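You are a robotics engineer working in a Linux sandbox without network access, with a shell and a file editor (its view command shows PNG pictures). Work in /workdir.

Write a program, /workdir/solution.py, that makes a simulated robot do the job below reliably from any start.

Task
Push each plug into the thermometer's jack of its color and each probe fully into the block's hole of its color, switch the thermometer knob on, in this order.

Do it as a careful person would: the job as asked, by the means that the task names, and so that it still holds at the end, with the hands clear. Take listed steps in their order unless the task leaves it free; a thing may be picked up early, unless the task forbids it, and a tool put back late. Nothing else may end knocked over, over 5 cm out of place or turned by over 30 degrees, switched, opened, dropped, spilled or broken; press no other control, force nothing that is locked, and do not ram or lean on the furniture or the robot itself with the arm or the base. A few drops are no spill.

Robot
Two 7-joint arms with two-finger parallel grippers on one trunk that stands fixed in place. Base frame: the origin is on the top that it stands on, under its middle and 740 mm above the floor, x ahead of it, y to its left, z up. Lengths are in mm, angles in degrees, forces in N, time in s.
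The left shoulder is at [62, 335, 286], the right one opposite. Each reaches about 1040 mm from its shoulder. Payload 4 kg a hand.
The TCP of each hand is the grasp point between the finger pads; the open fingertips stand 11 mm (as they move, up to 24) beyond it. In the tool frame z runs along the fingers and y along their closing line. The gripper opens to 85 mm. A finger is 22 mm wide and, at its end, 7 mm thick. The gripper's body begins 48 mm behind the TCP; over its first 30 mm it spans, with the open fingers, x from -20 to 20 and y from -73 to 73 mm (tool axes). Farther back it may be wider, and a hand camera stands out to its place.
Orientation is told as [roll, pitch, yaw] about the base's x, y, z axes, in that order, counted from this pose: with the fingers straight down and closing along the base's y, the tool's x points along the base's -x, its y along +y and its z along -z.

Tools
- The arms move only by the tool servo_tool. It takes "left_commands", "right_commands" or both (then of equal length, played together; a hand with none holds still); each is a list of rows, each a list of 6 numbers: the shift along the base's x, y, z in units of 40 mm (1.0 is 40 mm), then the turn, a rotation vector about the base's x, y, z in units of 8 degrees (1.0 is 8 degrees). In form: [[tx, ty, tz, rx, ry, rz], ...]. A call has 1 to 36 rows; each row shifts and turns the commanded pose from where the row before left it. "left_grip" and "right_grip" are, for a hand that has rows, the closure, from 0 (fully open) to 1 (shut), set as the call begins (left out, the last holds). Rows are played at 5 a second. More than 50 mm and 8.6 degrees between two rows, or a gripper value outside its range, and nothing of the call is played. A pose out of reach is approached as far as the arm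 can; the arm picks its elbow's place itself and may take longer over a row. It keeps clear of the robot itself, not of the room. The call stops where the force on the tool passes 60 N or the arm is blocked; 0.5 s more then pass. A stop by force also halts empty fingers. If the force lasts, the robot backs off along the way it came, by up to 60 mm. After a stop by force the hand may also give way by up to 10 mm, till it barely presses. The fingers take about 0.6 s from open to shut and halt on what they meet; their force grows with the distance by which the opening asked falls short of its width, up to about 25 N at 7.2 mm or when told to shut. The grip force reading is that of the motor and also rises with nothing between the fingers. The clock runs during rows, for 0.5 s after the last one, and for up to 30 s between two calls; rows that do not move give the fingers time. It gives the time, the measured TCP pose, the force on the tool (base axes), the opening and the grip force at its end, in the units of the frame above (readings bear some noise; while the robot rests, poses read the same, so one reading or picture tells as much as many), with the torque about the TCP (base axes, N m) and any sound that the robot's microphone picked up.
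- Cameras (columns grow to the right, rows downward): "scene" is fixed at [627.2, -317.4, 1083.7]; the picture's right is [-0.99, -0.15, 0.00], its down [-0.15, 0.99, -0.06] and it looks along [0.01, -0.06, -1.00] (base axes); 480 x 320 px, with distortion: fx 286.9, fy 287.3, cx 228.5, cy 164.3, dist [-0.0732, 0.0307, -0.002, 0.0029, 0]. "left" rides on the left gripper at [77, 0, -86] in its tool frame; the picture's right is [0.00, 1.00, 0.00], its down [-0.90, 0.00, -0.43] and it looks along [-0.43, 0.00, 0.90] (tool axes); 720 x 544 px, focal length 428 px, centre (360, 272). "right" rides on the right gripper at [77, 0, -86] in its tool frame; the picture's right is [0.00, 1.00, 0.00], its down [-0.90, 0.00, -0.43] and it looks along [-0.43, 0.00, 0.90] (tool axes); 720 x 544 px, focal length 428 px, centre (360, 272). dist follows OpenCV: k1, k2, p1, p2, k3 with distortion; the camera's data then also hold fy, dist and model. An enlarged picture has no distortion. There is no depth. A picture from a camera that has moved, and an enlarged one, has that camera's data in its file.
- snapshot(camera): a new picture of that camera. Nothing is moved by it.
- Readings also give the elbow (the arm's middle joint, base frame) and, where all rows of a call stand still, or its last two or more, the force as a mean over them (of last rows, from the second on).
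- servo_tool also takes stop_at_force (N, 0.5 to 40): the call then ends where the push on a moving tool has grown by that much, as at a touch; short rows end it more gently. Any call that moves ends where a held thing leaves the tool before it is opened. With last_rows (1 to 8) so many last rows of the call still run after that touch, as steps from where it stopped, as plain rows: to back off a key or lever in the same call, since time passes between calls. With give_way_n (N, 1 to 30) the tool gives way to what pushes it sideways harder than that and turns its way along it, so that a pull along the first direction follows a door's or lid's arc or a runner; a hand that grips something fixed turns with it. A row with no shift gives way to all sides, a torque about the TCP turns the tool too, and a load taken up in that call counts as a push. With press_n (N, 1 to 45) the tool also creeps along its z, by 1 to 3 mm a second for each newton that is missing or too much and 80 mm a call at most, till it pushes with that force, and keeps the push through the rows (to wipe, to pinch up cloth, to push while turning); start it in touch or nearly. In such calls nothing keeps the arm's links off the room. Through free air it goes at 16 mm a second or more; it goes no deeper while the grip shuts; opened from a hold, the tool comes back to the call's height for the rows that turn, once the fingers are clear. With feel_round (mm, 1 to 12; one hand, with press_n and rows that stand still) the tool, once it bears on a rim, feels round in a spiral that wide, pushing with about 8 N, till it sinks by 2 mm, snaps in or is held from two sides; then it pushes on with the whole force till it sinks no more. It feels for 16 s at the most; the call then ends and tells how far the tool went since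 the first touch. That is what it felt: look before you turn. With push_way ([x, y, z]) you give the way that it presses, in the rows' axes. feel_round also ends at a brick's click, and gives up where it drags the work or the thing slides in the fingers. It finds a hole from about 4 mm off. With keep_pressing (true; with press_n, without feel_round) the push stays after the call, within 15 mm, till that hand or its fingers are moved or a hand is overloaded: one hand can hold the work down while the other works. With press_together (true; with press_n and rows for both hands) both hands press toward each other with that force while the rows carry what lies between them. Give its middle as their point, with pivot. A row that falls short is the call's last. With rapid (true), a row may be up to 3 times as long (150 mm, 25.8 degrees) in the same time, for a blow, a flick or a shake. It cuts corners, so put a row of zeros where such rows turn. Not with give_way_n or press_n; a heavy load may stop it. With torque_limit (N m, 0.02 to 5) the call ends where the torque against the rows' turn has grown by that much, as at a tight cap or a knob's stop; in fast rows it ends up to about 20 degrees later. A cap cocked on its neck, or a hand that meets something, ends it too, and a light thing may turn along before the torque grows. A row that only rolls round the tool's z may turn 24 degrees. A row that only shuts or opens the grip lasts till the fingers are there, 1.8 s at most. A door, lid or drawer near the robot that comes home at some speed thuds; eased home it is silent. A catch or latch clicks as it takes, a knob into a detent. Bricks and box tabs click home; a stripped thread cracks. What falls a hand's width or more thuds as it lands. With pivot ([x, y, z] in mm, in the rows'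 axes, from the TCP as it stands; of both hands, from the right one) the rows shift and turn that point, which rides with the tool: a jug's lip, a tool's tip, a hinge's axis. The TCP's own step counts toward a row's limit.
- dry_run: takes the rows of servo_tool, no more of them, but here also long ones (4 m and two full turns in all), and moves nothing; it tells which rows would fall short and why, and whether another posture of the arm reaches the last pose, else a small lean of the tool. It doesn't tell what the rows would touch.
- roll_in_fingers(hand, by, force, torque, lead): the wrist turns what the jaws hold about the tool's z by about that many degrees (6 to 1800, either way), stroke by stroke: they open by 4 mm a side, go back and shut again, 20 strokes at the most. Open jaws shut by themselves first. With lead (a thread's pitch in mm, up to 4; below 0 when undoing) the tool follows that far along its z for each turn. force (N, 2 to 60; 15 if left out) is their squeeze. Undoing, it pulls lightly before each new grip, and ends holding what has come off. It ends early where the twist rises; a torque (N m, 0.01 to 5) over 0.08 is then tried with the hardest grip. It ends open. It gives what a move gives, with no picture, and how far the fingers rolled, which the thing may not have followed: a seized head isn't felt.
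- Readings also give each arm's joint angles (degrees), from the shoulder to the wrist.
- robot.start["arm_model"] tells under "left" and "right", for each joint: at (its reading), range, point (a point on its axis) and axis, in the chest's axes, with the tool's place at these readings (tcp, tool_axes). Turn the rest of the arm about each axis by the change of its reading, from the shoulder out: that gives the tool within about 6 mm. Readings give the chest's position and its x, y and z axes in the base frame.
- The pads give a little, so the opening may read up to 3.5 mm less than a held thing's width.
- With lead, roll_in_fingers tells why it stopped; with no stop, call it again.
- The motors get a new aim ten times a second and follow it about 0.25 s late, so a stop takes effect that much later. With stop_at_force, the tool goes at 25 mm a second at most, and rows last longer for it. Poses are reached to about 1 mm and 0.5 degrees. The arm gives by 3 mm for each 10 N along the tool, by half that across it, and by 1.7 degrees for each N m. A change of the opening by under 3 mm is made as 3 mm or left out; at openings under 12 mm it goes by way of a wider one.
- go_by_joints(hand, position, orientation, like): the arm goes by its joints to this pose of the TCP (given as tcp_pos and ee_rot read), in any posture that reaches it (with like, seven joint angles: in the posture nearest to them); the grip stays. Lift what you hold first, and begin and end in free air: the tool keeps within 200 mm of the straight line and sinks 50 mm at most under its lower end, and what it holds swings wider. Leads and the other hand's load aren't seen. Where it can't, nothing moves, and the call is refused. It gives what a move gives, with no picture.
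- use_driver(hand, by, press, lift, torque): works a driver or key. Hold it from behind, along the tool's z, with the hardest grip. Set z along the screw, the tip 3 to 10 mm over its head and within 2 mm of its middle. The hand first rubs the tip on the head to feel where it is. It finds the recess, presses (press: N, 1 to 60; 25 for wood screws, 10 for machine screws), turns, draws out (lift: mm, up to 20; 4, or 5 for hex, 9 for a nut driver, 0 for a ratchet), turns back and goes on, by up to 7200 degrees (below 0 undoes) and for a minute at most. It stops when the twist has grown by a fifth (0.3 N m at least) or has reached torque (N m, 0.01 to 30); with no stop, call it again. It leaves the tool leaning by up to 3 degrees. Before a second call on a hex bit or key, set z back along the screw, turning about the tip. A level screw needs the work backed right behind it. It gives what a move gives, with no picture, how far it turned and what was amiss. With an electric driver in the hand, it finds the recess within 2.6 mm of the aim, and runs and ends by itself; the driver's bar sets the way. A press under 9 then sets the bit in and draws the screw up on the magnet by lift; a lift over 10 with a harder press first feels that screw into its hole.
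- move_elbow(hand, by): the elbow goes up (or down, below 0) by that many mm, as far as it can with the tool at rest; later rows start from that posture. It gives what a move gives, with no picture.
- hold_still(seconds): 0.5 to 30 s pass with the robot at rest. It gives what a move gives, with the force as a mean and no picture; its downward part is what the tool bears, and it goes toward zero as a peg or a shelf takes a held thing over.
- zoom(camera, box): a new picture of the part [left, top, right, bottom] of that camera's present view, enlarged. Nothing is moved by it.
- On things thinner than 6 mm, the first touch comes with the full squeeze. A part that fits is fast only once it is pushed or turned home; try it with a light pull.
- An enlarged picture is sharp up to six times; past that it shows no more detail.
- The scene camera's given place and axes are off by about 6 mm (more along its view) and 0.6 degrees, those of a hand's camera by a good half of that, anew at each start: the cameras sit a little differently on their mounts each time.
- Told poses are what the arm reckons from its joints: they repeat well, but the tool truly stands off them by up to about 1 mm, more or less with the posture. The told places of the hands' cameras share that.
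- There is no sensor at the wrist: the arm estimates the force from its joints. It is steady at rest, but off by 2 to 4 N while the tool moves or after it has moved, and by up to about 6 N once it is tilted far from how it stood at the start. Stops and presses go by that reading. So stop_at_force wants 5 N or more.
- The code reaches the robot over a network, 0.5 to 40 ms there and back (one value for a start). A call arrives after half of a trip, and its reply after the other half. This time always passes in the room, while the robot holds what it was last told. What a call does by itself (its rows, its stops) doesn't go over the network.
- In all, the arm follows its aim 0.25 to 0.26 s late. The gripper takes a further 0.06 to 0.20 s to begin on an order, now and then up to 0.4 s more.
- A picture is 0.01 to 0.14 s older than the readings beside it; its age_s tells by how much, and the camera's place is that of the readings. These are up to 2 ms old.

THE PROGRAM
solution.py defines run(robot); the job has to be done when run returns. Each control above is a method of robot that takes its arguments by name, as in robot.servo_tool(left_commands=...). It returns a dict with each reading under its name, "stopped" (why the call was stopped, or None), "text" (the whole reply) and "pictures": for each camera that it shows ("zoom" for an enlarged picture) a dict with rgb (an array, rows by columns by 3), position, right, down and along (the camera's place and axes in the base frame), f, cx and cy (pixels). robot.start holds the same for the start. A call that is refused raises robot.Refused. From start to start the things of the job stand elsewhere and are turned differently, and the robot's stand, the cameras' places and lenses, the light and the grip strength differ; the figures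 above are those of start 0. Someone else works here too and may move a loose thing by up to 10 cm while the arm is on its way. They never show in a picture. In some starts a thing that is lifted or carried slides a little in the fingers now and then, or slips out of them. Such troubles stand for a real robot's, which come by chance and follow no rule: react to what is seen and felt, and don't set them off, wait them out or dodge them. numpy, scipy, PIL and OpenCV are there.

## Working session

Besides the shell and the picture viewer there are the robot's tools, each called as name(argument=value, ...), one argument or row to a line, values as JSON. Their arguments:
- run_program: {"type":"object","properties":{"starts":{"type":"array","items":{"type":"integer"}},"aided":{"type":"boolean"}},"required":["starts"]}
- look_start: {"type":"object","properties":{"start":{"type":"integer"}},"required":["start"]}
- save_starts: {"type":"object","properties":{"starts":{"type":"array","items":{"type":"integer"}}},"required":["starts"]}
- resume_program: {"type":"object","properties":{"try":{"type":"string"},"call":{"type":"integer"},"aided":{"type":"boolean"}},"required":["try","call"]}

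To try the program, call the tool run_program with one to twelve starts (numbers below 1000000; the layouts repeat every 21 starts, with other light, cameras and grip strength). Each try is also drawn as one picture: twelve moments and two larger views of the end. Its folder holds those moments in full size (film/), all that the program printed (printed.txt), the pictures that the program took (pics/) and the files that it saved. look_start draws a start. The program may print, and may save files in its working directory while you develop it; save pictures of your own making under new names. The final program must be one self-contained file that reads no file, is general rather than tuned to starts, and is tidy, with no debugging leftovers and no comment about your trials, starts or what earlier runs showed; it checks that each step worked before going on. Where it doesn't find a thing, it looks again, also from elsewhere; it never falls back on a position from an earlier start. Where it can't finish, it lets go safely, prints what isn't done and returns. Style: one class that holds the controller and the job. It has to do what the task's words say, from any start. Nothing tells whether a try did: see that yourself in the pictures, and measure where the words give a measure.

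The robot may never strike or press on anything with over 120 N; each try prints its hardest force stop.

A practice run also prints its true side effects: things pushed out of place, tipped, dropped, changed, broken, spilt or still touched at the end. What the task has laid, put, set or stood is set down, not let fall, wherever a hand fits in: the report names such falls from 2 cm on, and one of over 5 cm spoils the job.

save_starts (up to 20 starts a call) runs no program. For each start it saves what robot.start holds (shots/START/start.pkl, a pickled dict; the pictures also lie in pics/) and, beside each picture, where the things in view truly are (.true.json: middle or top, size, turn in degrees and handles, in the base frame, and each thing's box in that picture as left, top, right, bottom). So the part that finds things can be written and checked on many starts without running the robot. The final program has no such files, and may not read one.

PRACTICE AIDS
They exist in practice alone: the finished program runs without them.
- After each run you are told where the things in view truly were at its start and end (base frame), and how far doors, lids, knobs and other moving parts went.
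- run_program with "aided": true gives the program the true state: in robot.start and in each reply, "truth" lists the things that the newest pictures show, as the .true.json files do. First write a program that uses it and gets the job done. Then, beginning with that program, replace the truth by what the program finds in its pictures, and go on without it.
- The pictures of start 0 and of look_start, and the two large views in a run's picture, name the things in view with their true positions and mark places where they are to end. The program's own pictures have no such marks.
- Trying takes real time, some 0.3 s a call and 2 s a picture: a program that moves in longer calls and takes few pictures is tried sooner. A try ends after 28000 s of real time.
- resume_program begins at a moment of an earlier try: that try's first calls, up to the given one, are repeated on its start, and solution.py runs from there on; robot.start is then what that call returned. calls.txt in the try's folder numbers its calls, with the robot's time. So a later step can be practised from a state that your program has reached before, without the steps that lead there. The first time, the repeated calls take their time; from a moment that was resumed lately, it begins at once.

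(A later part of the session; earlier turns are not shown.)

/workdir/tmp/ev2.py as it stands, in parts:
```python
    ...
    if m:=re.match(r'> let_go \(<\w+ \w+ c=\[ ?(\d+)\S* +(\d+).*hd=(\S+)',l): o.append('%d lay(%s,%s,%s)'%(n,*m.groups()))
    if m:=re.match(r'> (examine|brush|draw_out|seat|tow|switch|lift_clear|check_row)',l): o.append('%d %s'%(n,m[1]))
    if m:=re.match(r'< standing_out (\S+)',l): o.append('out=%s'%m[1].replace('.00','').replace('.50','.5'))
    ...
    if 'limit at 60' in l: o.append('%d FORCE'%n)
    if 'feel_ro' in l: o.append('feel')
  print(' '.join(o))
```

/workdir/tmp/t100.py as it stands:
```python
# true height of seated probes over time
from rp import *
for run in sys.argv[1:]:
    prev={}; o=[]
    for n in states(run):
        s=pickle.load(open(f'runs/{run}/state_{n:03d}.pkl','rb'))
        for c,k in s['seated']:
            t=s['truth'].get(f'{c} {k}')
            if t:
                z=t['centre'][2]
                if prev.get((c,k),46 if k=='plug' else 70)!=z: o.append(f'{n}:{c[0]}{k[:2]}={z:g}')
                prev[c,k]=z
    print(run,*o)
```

run_program(
  starts=[87,100,121,104,101,93,96,99,115,116,118,123],
  aided=true,
)

```text
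start 87: the program ran to its end; ended at 1376 s after 787 calls; force stops 0; side effects: none; picture: runs/042_start87/film.png
truly, at the start (base frame, mm): red lead middle [879.0, -479.0, 2.0]; red plug middle [804.0, -581.0, 6.0], turned -46.0 degrees; red probe middle [749.0, -573.0, 7.0], turned -46.0 degrees; yellow lead middle [870.0, -369.0, 2.0]; yellow plug middle [816.0, -483.0, 6.0], turned -35.0 degrees; yellow probe middle [762.0, -487.0, 7.0], turned -35.0 degrees; green lead middle [524.0, -114.0, 2.0]; green plug middle [445.0, -213.0, 6.0], turned -48.0 degrees; green probe middle [391.0, -204.0, 7.0], turned -48.0 degrees; blue lead middle [1026.0, -483.0, 4.0]; blue plug middle [966.0, -586.0, 6.0], turned -72.0 degrees; blue probe middle [920.0, -556.0, 7.0], turned -72.0 degrees; purple lead middle [577.0, -154.0, 2.0]; purple plug middle [512.0, -262.0, 6.0], turned -41.0 degrees; purple probe middle [457.0, -260.0, 7.0], turned -41.0 degrees; thermometer knob middle [641.0, -459.0, 43.0], turned to 0.0 degrees (shut 0.0, open 90.0)
truly, at the end (base frame, mm): red lead middle [604.0, -221.0, 69.0]; red plug middle [575.0, -299.0, 46.0], turned -59.0 degrees; red probe middle [668.0, -227.0, 70.0], turned 157.0 degrees; yellow lead middle [694.0, -343.0, 114.0]; yellow plug middle [602.0, -331.0, 46.0], turned -71.0 degrees; yellow probe middle [695.0, -259.0, 70.0], turned -155.0 degrees; green lead middle [661.0, -274.0, 89.0]; green plug middle [629.0, -363.0, 46.0], turned -53.0 degrees; green probe middle [722.0, -291.0, 70.0], turned 49.0 degrees; blue lead middle [697.0, -390.0, 85.0]; blue plug middle [656.0, -395.0, 46.0], turned -91.0 degrees; blue probe middle [749.0, -323.0, 70.0], turned 84.0 degrees; purple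 lead middle [697.0, -336.0, 95.0]; purple plug middle [682.0, -428.0, 46.0], turned -60.0 degrees; purple probe middle [777.0, -355.0, 70.0], turned -21.0 degrees; thermometer knob middle [639.0, -456.0, 43.0], turned to 90.0 degrees (shut 0.0, open 90.0)
truly, parts that move: thermometer knob turns from 0 (shut) to 90 (open) degrees: 0 at the start, 0 to 90 on the way, 90 at the end
All plugs and probes are in, and the knob is on.
real 1277 s

start 100: the program ran to its end; ended at 1570 s after 897 calls; force stops 0; side effects: none; picture: runs/042_start100/film.png
truly, at the start (base frame, mm): red lead middle [964.0, -443.0, 4.0]; red plug middle [877.0, -521.0, 7.0], turned -42.0 degrees; red probe middle [822.0, -516.0, 7.0], turned -42.0 degrees; yellow lead middle [838.0, -503.0, 3.0]; yellow plug middle [743.0, -587.0, 6.0], turned -58.0 degrees; yellow probe middle [692.0, -569.0, 7.0], turned -58.0 degrees; green lead middle [488.0, -107.0, 2.0]; green plug middle [435.0, -222.0, 6.0], turned -34.0 degrees; green probe middle [380.0, -226.0, 7.0], turned -34.0 degrees; blue lead middle [891.0, -475.0, 3.0]; blue plug middle [885.0, -601.0, 6.0], turned -15.0 degrees; blue probe middle [835.0, -625.0, 7.0], turned -13.0 degrees; purple lead middle [556.0, -210.0, 2.0]; purple plug middle [480.0, -311.0, 6.0], turned -47.0 degrees; purple probe middle [425.0, -303.0, 7.0], turned -47.0 degrees; thermometer knob middle [667.0, -441.0, 43.0], turned to 0.0 degrees (shut 0.0, open 90.0)
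truly, at the end (base frame, mm): red lead middle [653.0, -253.0, 108.0]; red plug middle [582.0, -296.0, 46.0], turned -66.0 degrees; red probe middle [633.0, -221.0, 73.0], turned -85.0 degrees; yellow lead middle [662.0, -278.0, 97.0]; yellow plug middle [612.0, -325.0, 46.0], turned -51.0 degrees; yellow probe middle [667.0, -246.0, 70.0], turned 92.0 degrees; green lead middle [660.0, -254.0, 91.0]; green plug middle [642.0, -354.0, 46.0], turned -46.0 degrees; green probe middle [700.0, -272.0, 70.0], turned -64.0 degrees; blue lead middle [762.0, -358.0, 86.0]; blue plug middle [672.0, -384.0, 46.0], turned 106.0 degrees; blue probe middle [734.0, -297.0, 70.0], turned -177.0 degrees; purple lead middle [685.0, -324.0, 98.0]; purple plug middle [702.0, -413.0, 46.0], turned -91.0 degrees; purple probe middle [767.0, -322.0, 70.0], turned 16.0 degrees; thermometer knob middle [662.0, -446.0, 43.0], turned to 90.0 degrees (shut 0.0, open 90.0)
truly, parts that move: thermometer knob turns from 0 (shut) to 90 (open) degrees: 0 at the start, 0 to 90 on the way, 90 at the end
All plugs and probes are in, and the knob is on.
real 1498 s

start 121: the program ran to its end; ended at 1670 s after 933 calls; force stops 0; side effects: none; picture: runs/042_start121/film.png
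truly, at the start (base frame, mm): red lead middle [964.0, -443.0, 4.0]; red plug middle [877.0, -521.0, 7.0], turned -42.0 degrees; red probe middle [822.0, -516.0, 7.0], turned -42.0 degrees; yellow lead middle [838.0, -503.0, 3.0]; yellow plug middle [743.0, -587.0, 6.0], turned -58.0 degrees; yellow probe middle [692.0, -569.0, 7.0], turned -58.0 degrees; green lead middle [488.0, -107.0, 2.0]; green plug middle [435.0, -222.0, 6.0], turned -34.0 degrees; green probe middle [380.0, -226.0, 7.0], turned -34.0 degrees; blue lead middle [891.0, -475.0, 3.0]; blue plug middle [885.0, -601.0, 6.0], turned -15.0 degrees; blue probe middle [835.0, -625.0, 7.0], turned -13.0 degrees; purple lead middle [556.0, -210.0, 2.0]; purple plug middle [480.0, -311.0, 6.0], turned -47.0 degrees; purple probe middle [425.0, -303.0, 7.0], turned -47.0 degrees; thermometer knob middle [667.0, -441.0, 43.0], turned to 0.0 degrees (shut 0.0, open 90.0)
truly, at the end (base frame, mm): red lead middle [642.0, -305.0, 106.0]; red plug middle [591.0, -289.0, 46.0], turned 100.0 degrees; red probe middle [635.0, -220.0, 70.0], turned -107.0 degrees; yellow lead middle [660.0, -319.0, 106.0]; yellow plug middle [619.0, -319.0, 46.0], turned -1.0 degrees; yellow probe middle [668.0, -245.0, 70.0], turned 49.0 degrees; green lead middle [663.0, -249.0, 92.0]; green plug middle [648.0, -350.0, 46.0], turned -49.0 degrees; green probe middle [701.0, -271.0, 70.0], turned -4.0 degrees; blue lead middle [761.0, -363.0, 95.0]; blue plug middle [677.0, -381.0, 46.0], turned 119.0 degrees; blue probe middle [734.0, -296.0, 70.0], turned 167.0 degrees; purple lead middle [690.0, -325.0, 91.0]; purple plug middle [706.0, -411.0, 46.0], turned -89.0 degrees; purple probe middle [768.0, -322.0, 70.0],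 turned -12.0 degrees; thermometer knob middle [663.0, -443.0, 43.0], turned to 90.0 degrees (shut 0.0, open 90.0)
truly, parts that move: thermometer knob turns from 0 (shut) to 90 (open) degrees: 0 at the start, 0 to 90 on the way, 90 at the end
Setback in park red probe - the fingers did not close on it alone
Setback in park red probe - the fingers did not close on it alone
Setback in park yellow probe - the fingers did not close on it alone
Setback in park yellow probe - the fingers did not close on it alone
Setback in install yellow probe - the fingers did not close on it alone
All plugs and probes are in, and the knob is on.
real 1621 s

start 104: the program ran to its end; ended at 1903 s after 1036 calls; force stops 0; side effects: none; picture: runs/042_start104/film.png
truly, at the start (base frame, mm): red lead middle [874.0, -494.0, 2.0]; red plug middle [797.0, -593.0, 6.0], turned -48.0 degrees; red probe middle [742.0, -584.0, 7.0], turned -48.0 degrees; yellow lead middle [840.0, -342.0, 2.0]; yellow plug middle [814.0, -466.0, 6.0], turned -21.0 degrees; yellow probe middle [762.0, -482.0, 7.0], turned -21.0 degrees; green lead middle [494.0, -97.0, 2.0]; green plug middle [440.0, -211.0, 6.0], turned -35.0 degrees; green probe middle [385.0, -215.0, 7.0], turned -35.0 degrees; blue lead middle [941.0, -606.0, 2.0]; blue plug middle [850.0, -693.0, 6.0], turned -56.0 degrees; blue probe middle [797.0, -676.0, 7.0], turned -56.0 degrees; purple lead middle [555.0, -149.0, 2.0]; purple plug middle [511.0, -268.0, 6.0], turned -30.0 degrees; purple probe middle [457.0, -276.0, 7.0], turned -30.0 degrees; thermometer knob middle [658.0, -456.0, 43.0], turned to 0.0 degrees (shut 0.0, open 90.0)
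truly, at the end (base frame, mm): red lead middle [576.0, -230.0, 87.0]; red plug middle [582.0, -301.0, 46.0], turned -65.0 degrees; red probe middle [651.0, -235.0, 70.0], turned 155.0 degrees; yellow lead middle [606.0, -249.0, 86.0]; yellow plug middle [610.0, -333.0, 46.0], turned -60.0 degrees; yellow probe middle [679.0, -266.0, 70.0], turned 178.0 degrees; green lead middle [650.0, -286.0, 92.0]; green plug middle [637.0, -364.0, 46.0], turned -45.0 degrees; green probe middle [707.0, -297.0, 70.0], turned 136.0 degrees; blue lead middle [739.0, -372.0, 114.0]; blue plug middle [665.0, -396.0, 46.0], turned 104.0 degrees; blue probe middle [736.0, -329.0, 70.0], turned 172.0 degrees; purple lead middle [682.0, -359.0, 85.0]; purple plug middle [693.0, -427.0, 46.0], turned -41.0 degrees; purple probe middle [764.0, -360.0, 70.0], turned 48.0 degrees; thermometer knob middle [650.0, -457.0, 43.0], turned to 90.0 degrees (shut 0.0, open 90.0)
truly, parts that move: thermometer knob turns from 0 (shut) to 90 (open) degrees: 0 at the start, 0 to 90 on the way, 90 at the end
Setback in install red probe - it does not come to lie well
Setback in install red probe - it does not come to lie well
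All plugs and probes are in, and the knob is on.
real 1655 s

start 101: the program ran to its end; ended at 2195 s after 1129 calls; force stops 0; side effects: none; picture: runs/042_start101/film.png
truly, at the start (base frame, mm): red lead middle [913.0, -429.0, 2.0]; red plug middle [853.0, -541.0, 6.0], turned -38.0 degrees; red probe middle [797.0, -540.0, 7.0], turned -38.0 degrees; yellow lead middle [823.0, -376.0, 2.0]; yellow plug middle [773.0, -493.0, 6.0], turned -33.0 degrees; yellow probe middle [718.0, -498.0, 7.0], turned -33.0 degrees; green lead middle [592.0, -64.0, 2.0]; green plug middle [519.0, -162.0, 6.0], turned -60.0 degrees; green probe middle [469.0, -142.0, 7.0], turned -60.0 degrees; blue lead middle [939.0, -499.0, 2.0]; blue plug middle [907.0, -621.0, 6.0], turned -24.0 degrees; blue probe middle [853.0, -634.0, 7.0], turned -24.0 degrees; purple lead middle [535.0, -186.0, 3.0]; purple plug middle [469.0, -285.0, 6.0], turned -30.0 degrees; purple probe middle [415.0, -293.0, 7.0], turned -30.0 degrees; thermometer knob middle [663.0, -443.0, 43.0], turned to 0.0 degrees (shut 0.0, open 90.0)
truly, at the end (base frame, mm): red lead middle [574.0, -254.0, 73.0]; red plug middle [607.0, -288.0, 46.0], turned -46.0 degrees; red probe middle [646.0, -242.0, 70.0], turned -167.0 degrees; yellow lead middle [643.0, -349.0, 76.0]; yellow plug middle [632.0, -321.0, 46.0], turned -59.0 degrees; yellow probe middle [678.0, -269.0, 70.0], turned -72.0 degrees; green lead middle [670.0, -298.0, 87.0]; green plug middle [657.0, -355.0, 46.0], turned -62.0 degrees; green probe middle [710.0, -296.0, 70.0], turned -149.0 degrees; blue lead middle [764.0, -338.0, 124.0]; blue plug middle [682.0, -389.0, 46.0], turned -71.0 degrees; blue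 probe middle [743.0, -322.0, 70.0], turned -100.0 degrees; purple lead middle [705.0, -340.0, 65.0]; purple plug middle [707.0, -422.0, 46.0], turned 159.0 degrees; purple probe middle [775.0, -349.0, 70.0], turned -83.0 degrees; thermometer knob middle [662.0, -449.0, 43.0], turned to 89.3 degrees (shut 0.0, open 90.0)
truly, parts that move: thermometer knob turns from 0 (shut) to 90 (open) degrees: 0 at the start, 0 to 89.3 on the way, 89.3 at the end
All plugs and probes are in, and the knob is on.
real 2345 s

start 93: the program ran to its end; ended at 1459 s after 869 calls; force stops 0; side effects: none; picture: runs/042_start93/film.png
truly, at the start (base frame, mm): red lead middle [946.0, -433.0, 3.0]; red plug middle [865.0, -526.0, 6.0], turned -47.0 degrees; red probe middle [810.0, -517.0, 7.0], turned -47.0 degrees; yellow lead middle [784.0, -444.0, 2.0]; yellow plug middle [717.0, -547.0, 6.0], turned -34.0 degrees; yellow probe middle [663.0, -551.0, 7.0], turned -34.0 degrees; green lead middle [484.0, -100.0, 2.0]; green plug middle [433.0, -216.0, 6.0], turned -33.0 degrees; green probe middle [378.0, -220.0, 7.0], turned -33.0 degrees; blue lead middle [916.0, -499.0, 2.0]; blue plug middle [914.0, -625.0, 6.0], turned -11.0 degrees; blue probe middle [865.0, -651.0, 7.0], turned -11.0 degrees; purple lead middle [538.0, -193.0, 2.0]; purple plug middle [477.0, -304.0, 6.0], turned -38.0 degrees; purple probe middle [423.0, -305.0, 7.0], turned -38.0 degrees; thermometer knob middle [663.0, -442.0, 43.0], turned to 0.0 degrees (shut 0.0, open 90.0)
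truly, at the end (base frame, mm): red lead middle [690.0, -377.0, 139.0]; red plug middle [616.0, -416.0, 46.0], turned -48.0 degrees; red probe middle [624.0, -357.0, 71.0], turned 92.0 degrees; yellow lead middle [613.0, -398.0, 66.0]; yellow plug middle [654.0, -433.0, 46.0], turned -50.0 degrees; yellow probe middle [665.0, -365.0, 70.0], turned 142.0 degrees; green lead middle [655.0, -389.0, 93.0]; green plug middle [693.0, -450.0, 46.0], turned -27.0 degrees; green probe middle [707.0, -373.0, 70.0], turned -170.0 degrees; blue lead middle [804.0, -410.0, 87.0]; blue plug middle [732.0, -466.0, 46.0], turned -160.0 degrees; blue probe middle [748.0, -380.0, 70.0], turned -144.0 degrees; purple lead middle [727.0, -417.0, 99.0]; purple plug middle [770.0, -483.0, 46.0], turned -29.0 degrees; purple probe middle [789.0, -388.0, 70.0], turned 15.0 degrees; thermometer knob middle [744.0, -528.0, 43.0], turned to 0.0 degrees (shut 0.0, open 90.0)
truly, parts that move: thermometer knob turns from 0 (shut) to 90 (open) degrees: 0 at the start, 0 to 0 on the way, 0 at the end
Setback in install yellow probe - the hand does not get where it is sent
Setback in install yellow probe - the hand does not get where it is sent
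Setback in install yellow probe - the hand does not get where it is sent
Setback in install yellow probe - the hand does not get where it is sent
Giving up: not every probe could be seated.
Not done: the yellow probe is not fully in; the knob is not on.
real 1408 s

start 96: the program ran to its end; ended at 1438 s after 832 calls; force stops 0; side effects: none; picture: runs/042_start96/film.png
truly, at the start (base frame, mm): red lead middle [871.0, -473.0, 2.0]; red plug middle [806.0, -582.0, 6.0], turned -41.0 degrees; red probe middle [750.0, -579.0, 7.0], turned -41.0 degrees; yellow lead middle [812.0, -416.0, 2.0]; yellow plug middle [744.0, -523.0, 6.0], turned -41.0 degrees; yellow probe middle [690.0, -520.0, 7.0], turned -41.0 degrees; green lead middle [528.0, -69.0, 2.0]; green plug middle [464.0, -178.0, 6.0], turned -40.0 degrees; green probe middle [409.0, -176.0, 7.0], turned -40.0 degrees; blue lead middle [1015.0, -497.0, 2.0]; blue plug middle [950.0, -603.0, 6.0], turned -72.0 degrees; blue probe middle [904.0, -572.0, 7.0], turned -72.0 degrees; purple lead middle [566.0, -141.0, 2.0]; purple plug middle [507.0, -253.0, 6.0], turned -37.0 degrees; purple probe middle [453.0, -254.0, 7.0], turned -37.0 degrees; thermometer knob middle [649.0, -449.0, 43.0], turned to 0.0 degrees (shut 0.0, open 90.0)
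truly, at the end (base frame, mm): red lead middle [596.0, -220.0, 98.0]; red plug middle [598.0, -286.0, 46.0], turned -71.0 degrees; red probe middle [669.0, -237.0, 70.0], turned 123.0 degrees; yellow lead middle [713.0, -337.0, 103.0]; yellow plug middle [622.0, -321.0, 46.0], turned -130.0 degrees; yellow probe middle [698.0, -267.0, 70.0], turned -88.0 degrees; green lead middle [677.0, -276.0, 92.0]; green plug middle [645.0, -356.0, 46.0], turned -65.0 degrees; green probe middle [727.0, -297.0, 70.0], turned 66.0 degrees; blue lead middle [774.0, -371.0, 93.0]; blue plug middle [669.0, -391.0, 46.0], turned -74.0 degrees; blue probe middle [756.0, -328.0, 70.0], turned 112.0 degrees; purple lead middle [701.0, -356.0, 87.0]; purple plug middle [692.0, -426.0, 46.0], turned -59.0 degrees; purple probe middle [785.0, -358.0, 70.0], turned 47.0 degrees; thermometer knob middle [645.0, -450.0, 43.0], turned to 90.0 degrees (shut 0.0, open 90.0)
truly, parts that move: thermometer knob turns from 0 (shut) to 90 (open) degrees: 0 at the start, 0 to 90 on the way, 90 at the end
All plugs and probes are in, and the knob is on.
real 1316 s

start 99: the program ran to its end; ended at 878 s after 463 calls; force stops 0; side effects: none; picture: runs/042_start99/film.png
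truly, at the start (base frame, mm): red lead middle [933.0, -429.0, 3.0]; red plug middle [870.0, -540.0, 6.0], turned -39.0 degrees; red probe middle [816.0, -539.0, 7.0], turned -41.0 degrees; yellow lead middle [866.0, -421.0, 3.0]; yellow plug middle [782.0, -514.0, 6.0], turned -41.0 degrees; yellow probe middle [728.0, -503.0, 7.0], turned -53.0 degrees; green lead middle [467.0, -90.0, 2.0]; green plug middle [444.0, -215.0, 6.0], turned -20.0 degrees; green probe middle [392.0, -232.0, 7.0], turned -20.0 degrees; blue lead middle [969.0, -522.0, 2.0]; blue plug middle [918.0, -638.0, 6.0], turned -34.0 degrees; blue probe middle [863.0, -642.0, 7.0], turned -34.0 degrees; purple lead middle [581.0, -147.0, 2.0]; purple plug middle [522.0, -259.0, 6.0], turned -37.0 degrees; purple probe middle [467.0, -260.0, 7.0], turned -37.0 degrees; thermometer knob middle [658.0, -453.0, 43.0], turned to 0.0 degrees (shut 0.0, open 90.0)
truly, at the end (base frame, mm): red lead middle [553.0, -497.0, -25.0]; red plug middle [514.0, -517.0, -212.0], turned -109.0 degrees; red probe middle [734.0, -442.0, 31.0], turned 81.0 degrees; yellow lead middle [675.0, -413.0, 51.0]; yellow plug middle [588.0, -343.0, 46.0], turned -48.0 degrees; yellow probe middle [689.0, -514.0, 7.0], turned 166.0 degrees; green lead middle [573.0, -281.0, 41.0]; green plug middle [622.0, -368.0, 46.0], turned -32.0 degrees; green probe middle [375.0, -203.0, 7.0], turned 66.0 degrees; blue lead middle [970.0, -523.0, 2.0]; blue plug middle [917.0, -638.0, 6.0], turned -34.0 degrees; blue probe middle [864.0, -642.0, 7.0], turned -36.0 degrees; purple lead middle [720.0, -278.0, 47.0]; purple plug middle [690.0, -417.0, 46.0], turned -40.0 degrees; purple probe middle [550.0, -211.0, 7.0], turned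 -81.0 degrees; thermometer knob middle [655.0, -456.0, 43.0], turned to 0.0 degrees (shut 0.0, open 90.0)
truly, parts that move: thermometer knob turns from 0 (shut) to 90 (open) degrees: 0 at the start, 0 to 0 on the way, 0 at the end
Setback in install red plug - the fingers did not close on it alone
Setback in install red plug - the fingers did not close on it alone
Setback in install red plug - the fingers did not close on it alone
Setback in install red plug - the fingers did not close on it alone
Setback in install red plug - the fingers did not close on it alone
Setback in install red plug - the fingers did not close on it alone
Giving up: not every plug could be seated.
Not done: the red plug is not fully in; the blue plug is not fully in; the red probe is not fully in; the yellow probe is not fully in; the green probe is not fully in; the blue probe is not fully in; the purple probe is not fully in; the knob is not on.
real 801 s

start 115: the program ran to its end; ended at 1883 s after 1016 calls; force stops 0; side effects: none; picture: runs/042_start115/film.png
truly, at the start (base frame, mm): red lead middle [841.0, -501.0, 2.0]; red plug middle [776.0, -610.0, 6.0], turned -41.0 degrees; red probe middle [721.0, -607.0, 7.0], turned -41.0 degrees; yellow lead middle [821.0, -390.0, 2.0]; yellow plug middle [767.0, -504.0, 6.0], turned -35.0 degrees; yellow probe middle [712.0, -507.0, 7.0], turned -35.0 degrees; green lead middle [525.0, -117.0, 2.0]; green plug middle [454.0, -221.0, 6.0], turned -44.0 degrees; green probe middle [399.0, -216.0, 7.0], turned -44.0 degrees; blue lead middle [964.0, -551.0, 2.0]; blue plug middle [881.0, -648.0, 6.0], turned -50.0 degrees; blue probe middle [827.0, -636.0, 7.0], turned -50.0 degrees; purple lead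 middle [542.0, -191.0, 2.0]; purple plug middle [481.0, -302.0, 6.0], turned -38.0 degrees; purple probe middle [427.0, -303.0, 7.0], turned -38.0 degrees; thermometer knob middle [652.0, -444.0, 43.0], turned to 0.0 degrees (shut 0.0, open 90.0)
truly, at the end (base frame, mm): red lead middle [661.0, -256.0, 104.0]; red plug middle [573.0, -291.0, 46.0], turned -62.0 degrees; red probe middle [641.0, -235.0, 70.0], turned -49.0 degrees; yellow lead middle [701.0, -316.0, 94.0]; yellow plug middle [603.0, -321.0, 46.0], turned -73.0 degrees; yellow probe middle [677.0, -258.0, 70.0], turned -40.0 degrees; green lead middle [692.0, -258.0, 86.0]; green plug middle [632.0, -351.0, 46.0], turned -52.0 degrees; green probe middle [712.0, -280.0, 70.0], turned -69.0 degrees; blue lead middle [711.0, -357.0, 109.0]; blue plug middle [661.0, -381.0, 46.0], turned -56.0 degrees; blue probe middle [748.0, -302.0, 70.0], turned 176.0 degrees; purple lead middle [714.0, -325.0, 94.0]; purple plug middle [691.0, -411.0, 46.0], turned -71.0 degrees; purple probe middle [783.0, -325.0, 70.0], turned 161.0 degrees; thermometer knob middle [649.0, -443.0, 43.0], turned to 90.0 degrees (shut 0.0, open 90.0)
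truly, parts that move: thermometer knob turns from 0 (shut) to 90 (open) degrees: 0 at the start, 0 to 90 on the way, 90 at the end
Setback in install green probe - it slipped from the fingers
All plugs and probes are in, and the knob is on.
real 2073 s

start 116: the program ran to its end; ended at 1882 s after 1018 calls; force stops 0; side effects: none; picture: runs/042_start116/film.png
truly, at the start (base frame, mm): red lead middle [898.0, -468.0, 2.0]; red plug middle [823.0, -570.0, 6.0], turned -46.0 degrees; red probe middle [768.0, -562.0, 7.0], turned -46.0 degrees; yellow lead middle [830.0, -417.0, 2.0]; yellow plug middle [755.0, -519.0, 6.0], turned -46.0 degrees; yellow probe middle [700.0, -512.0, 7.0], turned -46.0 degrees; green lead middle [464.0, -102.0, 2.0]; green plug middle [441.0, -227.0, 6.0], turned -20.0 degrees; blue lead middle [937.0, -586.0, 2.0]; blue plug middle [861.0, -687.0, 6.0], turned -47.0 degrees; blue probe middle [806.0, -679.0, 7.0], turned -47.0 degrees; purple lead middle [610.0, -157.0, 2.0]; purple plug middle [535.0, -259.0, 6.0], turned -45.0 degrees; purple probe middle [481.0, -253.0, 7.0], turned -45.0 degrees; thermometer knob middle [644.0, -476.0, 43.0], turned to 0.0 degrees (shut 0.0, open 90.0); meat thermometer middle [603.0, -406.0, 17.0], turned -43.0 degrees
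truly, at the end (base frame, mm): red lead middle [651.0, -321.0, 99.0]; red plug middle [566.0, -323.0, 46.0], turned -32.0 degrees; red probe middle [632.0, -240.0, 70.0], turned -175.0 degrees; yellow lead middle [599.0, -254.0, 72.0]; yellow plug middle [595.0, -354.0, 46.0], turned -89.0 degrees; yellow probe middle [664.0, -267.0, 70.0], turned 79.0 degrees; green lead middle [643.0, -293.0, 100.0]; green plug middle [624.0, -384.0, 46.0], turned -51.0 degrees; green probe middle [695.0, -295.0, 70.0], turned 137.0 degrees; blue lead middle [732.0, -398.0, 92.0]; blue plug middle [653.0, -415.0, 46.0], turned -53.0 degrees; blue probe middle [727.0, -323.0, 70.0], turned 71.0 degrees; purple lead middle [715.0, -365.0, 95.0]; purple plug middle [682.0, -445.0, 46.0], turned -118.0 degrees; purple probe middle [759.0, -350.0, 70.0], turned -152.0 degrees; thermometer knob middle [640.0, -477.0, 43.0], turned to 90.0 degrees (shut 0.0, open 90.0)
truly, parts that move: thermometer knob turns from 0 (shut) to 90 (open) degrees: 0 at the start, 0 to 90 on the way, 90 at the end
All plugs and probes are in, and the knob is on.
real 1824 s

start 118: the program ran to its end; ended at 1947 s after 1044 calls; force stops 0; side effects: none; picture: runs/042_start118/film.png
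truly, at the start (base frame, mm): red lead middle [908.0, -465.0, 2.0]; red plug middle [829.0, -564.0, 6.0], turned -48.0 degrees; red probe middle [775.0, -554.0, 7.0], turned -48.0 degrees; yellow lead middle [820.0, -379.0, 2.0]; yellow plug middle [768.0, -494.0, 6.0], turned -34.0 degrees; yellow probe middle [713.0, -499.0, 7.0], turned -34.0 degrees; green lead middle [580.0, -35.0, 1.0]; green plug middle [536.0, -136.0, 6.0], turned -19.0 degrees; green probe middle [484.0, -155.0, 7.0], turned -18.0 degrees; blue lead middle [950.0, -539.0, 2.0]; blue plug middle [873.0, -640.0, 6.0], turned -47.0 degrees; blue probe middle [819.0, -632.0, 7.0], turned -47.0 degrees; purple lead middle [576.0, -163.0, 2.0]; purple plug middle [512.0, -272.0, 6.0], turned -40.0 degrees; purple probe middle [457.0, -271.0, 7.0], turned -40.0 degrees; thermometer knob middle [654.0, -453.0, 43.0], turned to 0.0 degrees (shut 0.0, open 90.0)
truly, at the end (base frame, mm): red lead middle [559.0, -230.0, 83.0]; red plug middle [572.0, -303.0, 46.0], turned -43.0 degrees; red probe middle [647.0, -224.0, 70.0], turned -164.0 degrees; yellow lead middle [734.0, -353.0, 61.0]; yellow plug middle [602.0, -332.0, 46.0], turned -47.0 degrees; yellow probe middle [691.0, -483.0, 7.0], turned 133.0 degrees; green lead middle [725.0, -334.0, 112.0]; green plug middle [632.0, -362.0, 46.0], turned -1.0 degrees; green probe middle [697.0, -292.0, 70.0], turned 21.0 degrees; blue lead middle [645.0, -342.0, 79.0]; blue plug middle [662.0, -391.0, 46.0], turned 98.0 degrees; blue probe middle [722.0, -326.0, 70.0], turned -166.0 degrees; purple lead middle [678.0, -348.0, 90.0]; purple plug middle [692.0, -420.0, 46.0], turned -47.0 degrees; purple probe middle [747.0, -359.0, 70.0], turned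 -22.0 degrees; thermometer knob middle [652.0, -453.0, 43.0], turned to 0.0 degrees (shut 0.0, open 90.0)
truly, parts that move: thermometer knob turns from 0 (shut) to 90 (open) degrees: 0 at the start, 0 to 0 on the way, 0 at the end
Setback in install yellow probe - there is no way to grip it
Setback in install yellow probe - there is no way to grip it
Setback in install yellow probe - there is no way to grip it
Setback in install yellow probe - there is no way to grip it
Setback in install yellow probe - there is no way to grip it
Setback in install yellow probe - there is no way to grip it
Giving up: not every probe could be seated.
Not done: the yellow probe is not fully in; the knob is not on.
real 2081 s

start 123: the program ran to its end; ended at 1560 s after 863 calls; force stops 0; side effects: none; picture: runs/042_start123/film.png
truly, at the start (base frame, mm): red lead middle [877.0, -465.0, 2.0]; red plug middle [808.0, -572.0, 6.0], turned -43.0 degrees; red probe middle [753.0, -567.0, 7.0], turned -43.0 degrees; yellow lead middle [813.0, -426.0, 2.0]; yellow plug middle [739.0, -529.0, 6.0], turned -45.0 degrees; yellow probe middle [685.0, -523.0, 7.0], turned -45.0 degrees; green lead middle [583.0, -51.0, 2.0]; green plug middle [516.0, -145.0, 6.0], turned -42.0 degrees; green probe middle [461.0, -141.0, 7.0], turned -42.0 degrees; blue lead middle [953.0, -488.0, 2.0]; blue plug middle [925.0, -612.0, 6.0], turned -23.0 degrees; blue probe middle [872.0, -626.0, 7.0], turned -23.0 degrees; purple lead middle [553.0, -203.0, 2.0]; purple plug middle [461.0, -292.0, 6.0], turned -62.0 degrees; purple probe middle [411.0, -271.0, 7.0], turned -62.0 degrees; thermometer knob middle [629.0, -479.0, 43.0], turned to 0.0 degrees (shut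 0.0, open 90.0)
truly, at the end (base frame, mm): red lead middle [638.0, -257.0, 109.0]; red plug middle [561.0, -323.0, 46.0], turned -123.0 degrees; red probe middle [642.0, -228.0, 70.0], turned -117.0 degrees; yellow lead middle [586.0, -271.0, 71.0]; yellow plug middle [588.0, -355.0, 46.0], turned -104.0 degrees; yellow probe middle [667.0, -262.0, 70.0], turned -119.0 degrees; green lead middle [722.0, -344.0, 94.0]; green plug middle [616.0, -387.0, 46.0], turned -64.0 degrees; green probe middle [693.0, -295.0, 70.0], turned -5.0 degrees; blue lead middle [719.0, -337.0, 91.0]; blue plug middle [644.0, -418.0, 46.0], turned -139.0 degrees; blue probe middle [718.0, -329.0, 70.0], turned 179.0 degrees; purple lead middle [687.0, -367.0, 67.0]; purple plug middle [671.0, -450.0, 46.0], turned -63.0 degrees; purple probe middle [743.0, -363.0, 70.0], turned 7.0 degrees; thermometer knob middle [628.0, -480.0, 43.0], turned to 89.9 degrees (shut 0.0, open 90.0)
truly, parts that move: thermometer knob turns from 0 (shut) to 90 (open) degrees: 0 at the start, 0 to 90 on the way, 89.9 at the end
Setback in install blue plug - the fingers did not close on it alone
Setback in install blue plug - the fingers did not close on it alone
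All plugs and probes are in, and the knob is on.
real 1421 s
```

```bash
cd /workdir; export PYTHONPATH=$PYTHONPATH:tmp; sed -i "s/(examine|brush|draw_out|seat|tow|switch|lift_clear|check_row)/(examine|brush|draw_out|seat|tow|haul|switch|lift_clear|check_row)/; s/^    if 'feel_ro' in l/    if l.startswith('< snagged True'): o.append('%d SNAG'%n)\n    if 'feel_ro' in l/" tmp/ev2.py; python3 tmp/ev2.py 042_start100 042_start93 042_start99 042_start118 | sed 's/the fingers did not close on it alone/MISSED/g' | grep -vE "^[0-9]+ \w+ (plug|probe) [0-9]+ (lay\S+ [0-9]+ )?seat (arch\S+ pt=\S+ )?(feel )?snap (out=\S+ )+felt=\S+ $" | cut -c1-260; python3 tmp/t100.py 042_start100
```

```text
042_start100 
145 yellow plug 157 lift_clear 182 lay(899,115,77) 200 seat feel snap out=-2 out=0 felt=-0.1 
235 red plug 285 examine 293 lift_clear 318 lay(926,110,60) 338 lay(762,59,0) 355 seat snap out=0 felt=0.2 
381 red probe park 400 lay(590,47,29) 
403 yellow probe park 421 lay(523,66,19) 
475 blue probe park 493 lay(968,91,154) 496 check_row out=-1 out=0.5 out=0.5 out=-2 out=-1 
608 blue probe 611 turn(purple,80) 637 seat arch1 pt=-0.4,-0.4 snap out=-0.5 felt=0.5 
672 yellow probe 690 seat arch1 pt=-0.5,-0.5 out=5.5 out=5.5 out=5 snap felt=0.9 out=0 out=0 felt=0.4 
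759 red probe 762 turn(green,80) 775 turn(green,80) 801 seat arch1 pt=-0.,-1.5 snap out=1 out=1.5 felt=1.3 
845 green probe out=0 out=0.5 felt=0.3 
863 purple probe out=-0.5 felt=0.4 874 check_row out=2 out=-0.5 out=0 out=-1 out=0.5 877 check_row out=-1 out=-0.5 out=0 out=-1 out=-0.5 880 switch
042_start93 
175 red plug 188 lift_clear 213 lay(940,236,87) 233 lay(759,62,30) 249 seat snap out=-1.5 felt=0.0 
278 red probe park 297 lay(530,65,6) 
300 yellow probe park 319 lay(819,59,165) 
385 blue probe park 405 lay(949,106,156) 408 check_row out=-0.5 out=-1.5 out=-1 out=-2 out=1 
509 blue probe 512 turn(purple,80) 540 seat arch1 pt=-0.6,-0.4 snap out=0 felt=0.1 
573 yellow probe 576 turn(green,80) 604 seat arch-1 pt=0.3,-0.6 snap out=0 out=-1.5 felt=-0.2 
644 red probe 647 turn(green,80) 659 turn(green,80) 671 turn(yellow,80) 696 seat arch1 pt=-0.5,-3.5 snap out=-1.5 out=0.5 felt=0.0 
744 green probe out=14.5 out=1 felt=0.4 
765 purple probe out=2 out=3 felt=2.9 out=3.5 out=3 felt=3.3 out=1 out=1 felt=-0.0 
816 yellow probe out=-1 833 !! push_on_end the hand does not get where it is sent 
833 yellow probe 844 !! push_on_end the hand does not get where it is sent 
844 yellow probe 855 !! push_on_end the hand does not get where it is sent 
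855 yellow probe 866 !! push_on_end the hand does not get where it is sent
042_start99 
120 yellow plug 131 lift_clear 157 lay(875,189,81) 176 lay(760,60,0) 190 seat snap out=0 felt=-0.2 
219 red plug 244 lay(540,50,0) thud 259 examine 275 !! pick MISSED 
275 red plug 293 examine 310 !! pick MISSED 
310 red plug 328 examine 344 !! pick MISSED 
344 red plug 365 examine 382 !! pick MISSED 
382 red plug 403 examine 420 !! pick MISSED 
420 red plug 443 examine 460 !! pick MISSED
042_start118 
265 red probe park 284 lay(502,71,21) 
287 yellow probe park 294 examine 
369 blue probe park 388 lay(809,57,166) 391 check_row out=-1 out=-0.5 out=0 out=-0.5 out=0.5 
442 purple probe 461 SNAG 461 lay(513,160,47) 478 lay(969,89,151) 492 seat arch-1 pt=0.6,0.1 out=2.5 out=4 snap felt=1.0 out=-1 felt=0.5 
541 blue probe 545 turn(green,-80) 557 turn(green,-80) 585 seat arch-1 597 brush 609 brush pt=0.6,-0.2 out=1.5 out=2 felt=3.5 out=2.5 felt=3.1 out=3.5 snap felt=3.7 out=2.5 felt=3.7 out=1 694 draw_out out=22 714 draw_out pop out=41 734 draw_out 742 seat arch-1
808 yellow probe 818 examine 823 tow 823 haul 827 !! haul_in there is no way to grip it 
827 yellow probe 837 examine 842 tow 842 haul 846 !! haul_in there is no way to grip it 
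904 green probe out=-2 felt=Non out=-1.5 felt=2.2 out=-0.5 out=0.5 felt=2.9 out=0.5 out=-0.5 felt=1.1 
965 yellow probe 975 examine 980 tow 980 haul 984 !! haul_in there is no way to grip it 
984 yellow probe 994 examine 999 tow 999 haul 1003 !! haul_in there is no way to grip it 
1003 yellow probe 1013 examine 1018 tow 1018 haul 1022 !! haul_in there is no way to grip it 
1022 yellow probe 1032 examine 1037 tow 1037 haul 1041 !! haul_in there is no way to grip it
042_start100 717:ypr=76 744:ypr=70 827:rpr=73
```

```bash
cd /workdir && cp -r src tmp/src_049 && wc -l src/*.py && cat build.sh && ls runs | tail -15
```

```text
    21 src/a2_init.py
    52 src/a_head.py
    58 src/b_geom.py
   446 src/c_see.py
   353 src/d_move.py
   903 src/e_job.py
    21 src/x_drop.py
    15 src/x_film.py
    19 src/x_lift.py
     9 src/x_one.py
     5 src/x_order.py
    12 src/x_plugs.py
    69 src/z_dev.py
  1983 total
#!/bin/bash
cd /workdir/src
cat a_head.py a2_init.py b_geom.py c_see.py d_move.py e_job.py > ../tmp/job.py
if [ "$1" = final ]; then cp ../tmp/job.py ../solution.py; else cat ../tmp/job.py z_dev.py $1 > ../solution.py; fi
python3 -m py_compile ../solution.py && wc -l ../solution.py
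041_start6
041_start7
041_start8
042_start100
042_start101
042_start104
042_start115
042_start116
042_start118
042_start121
042_start123
042_start87
042_start93
042_start96
042_start99
```

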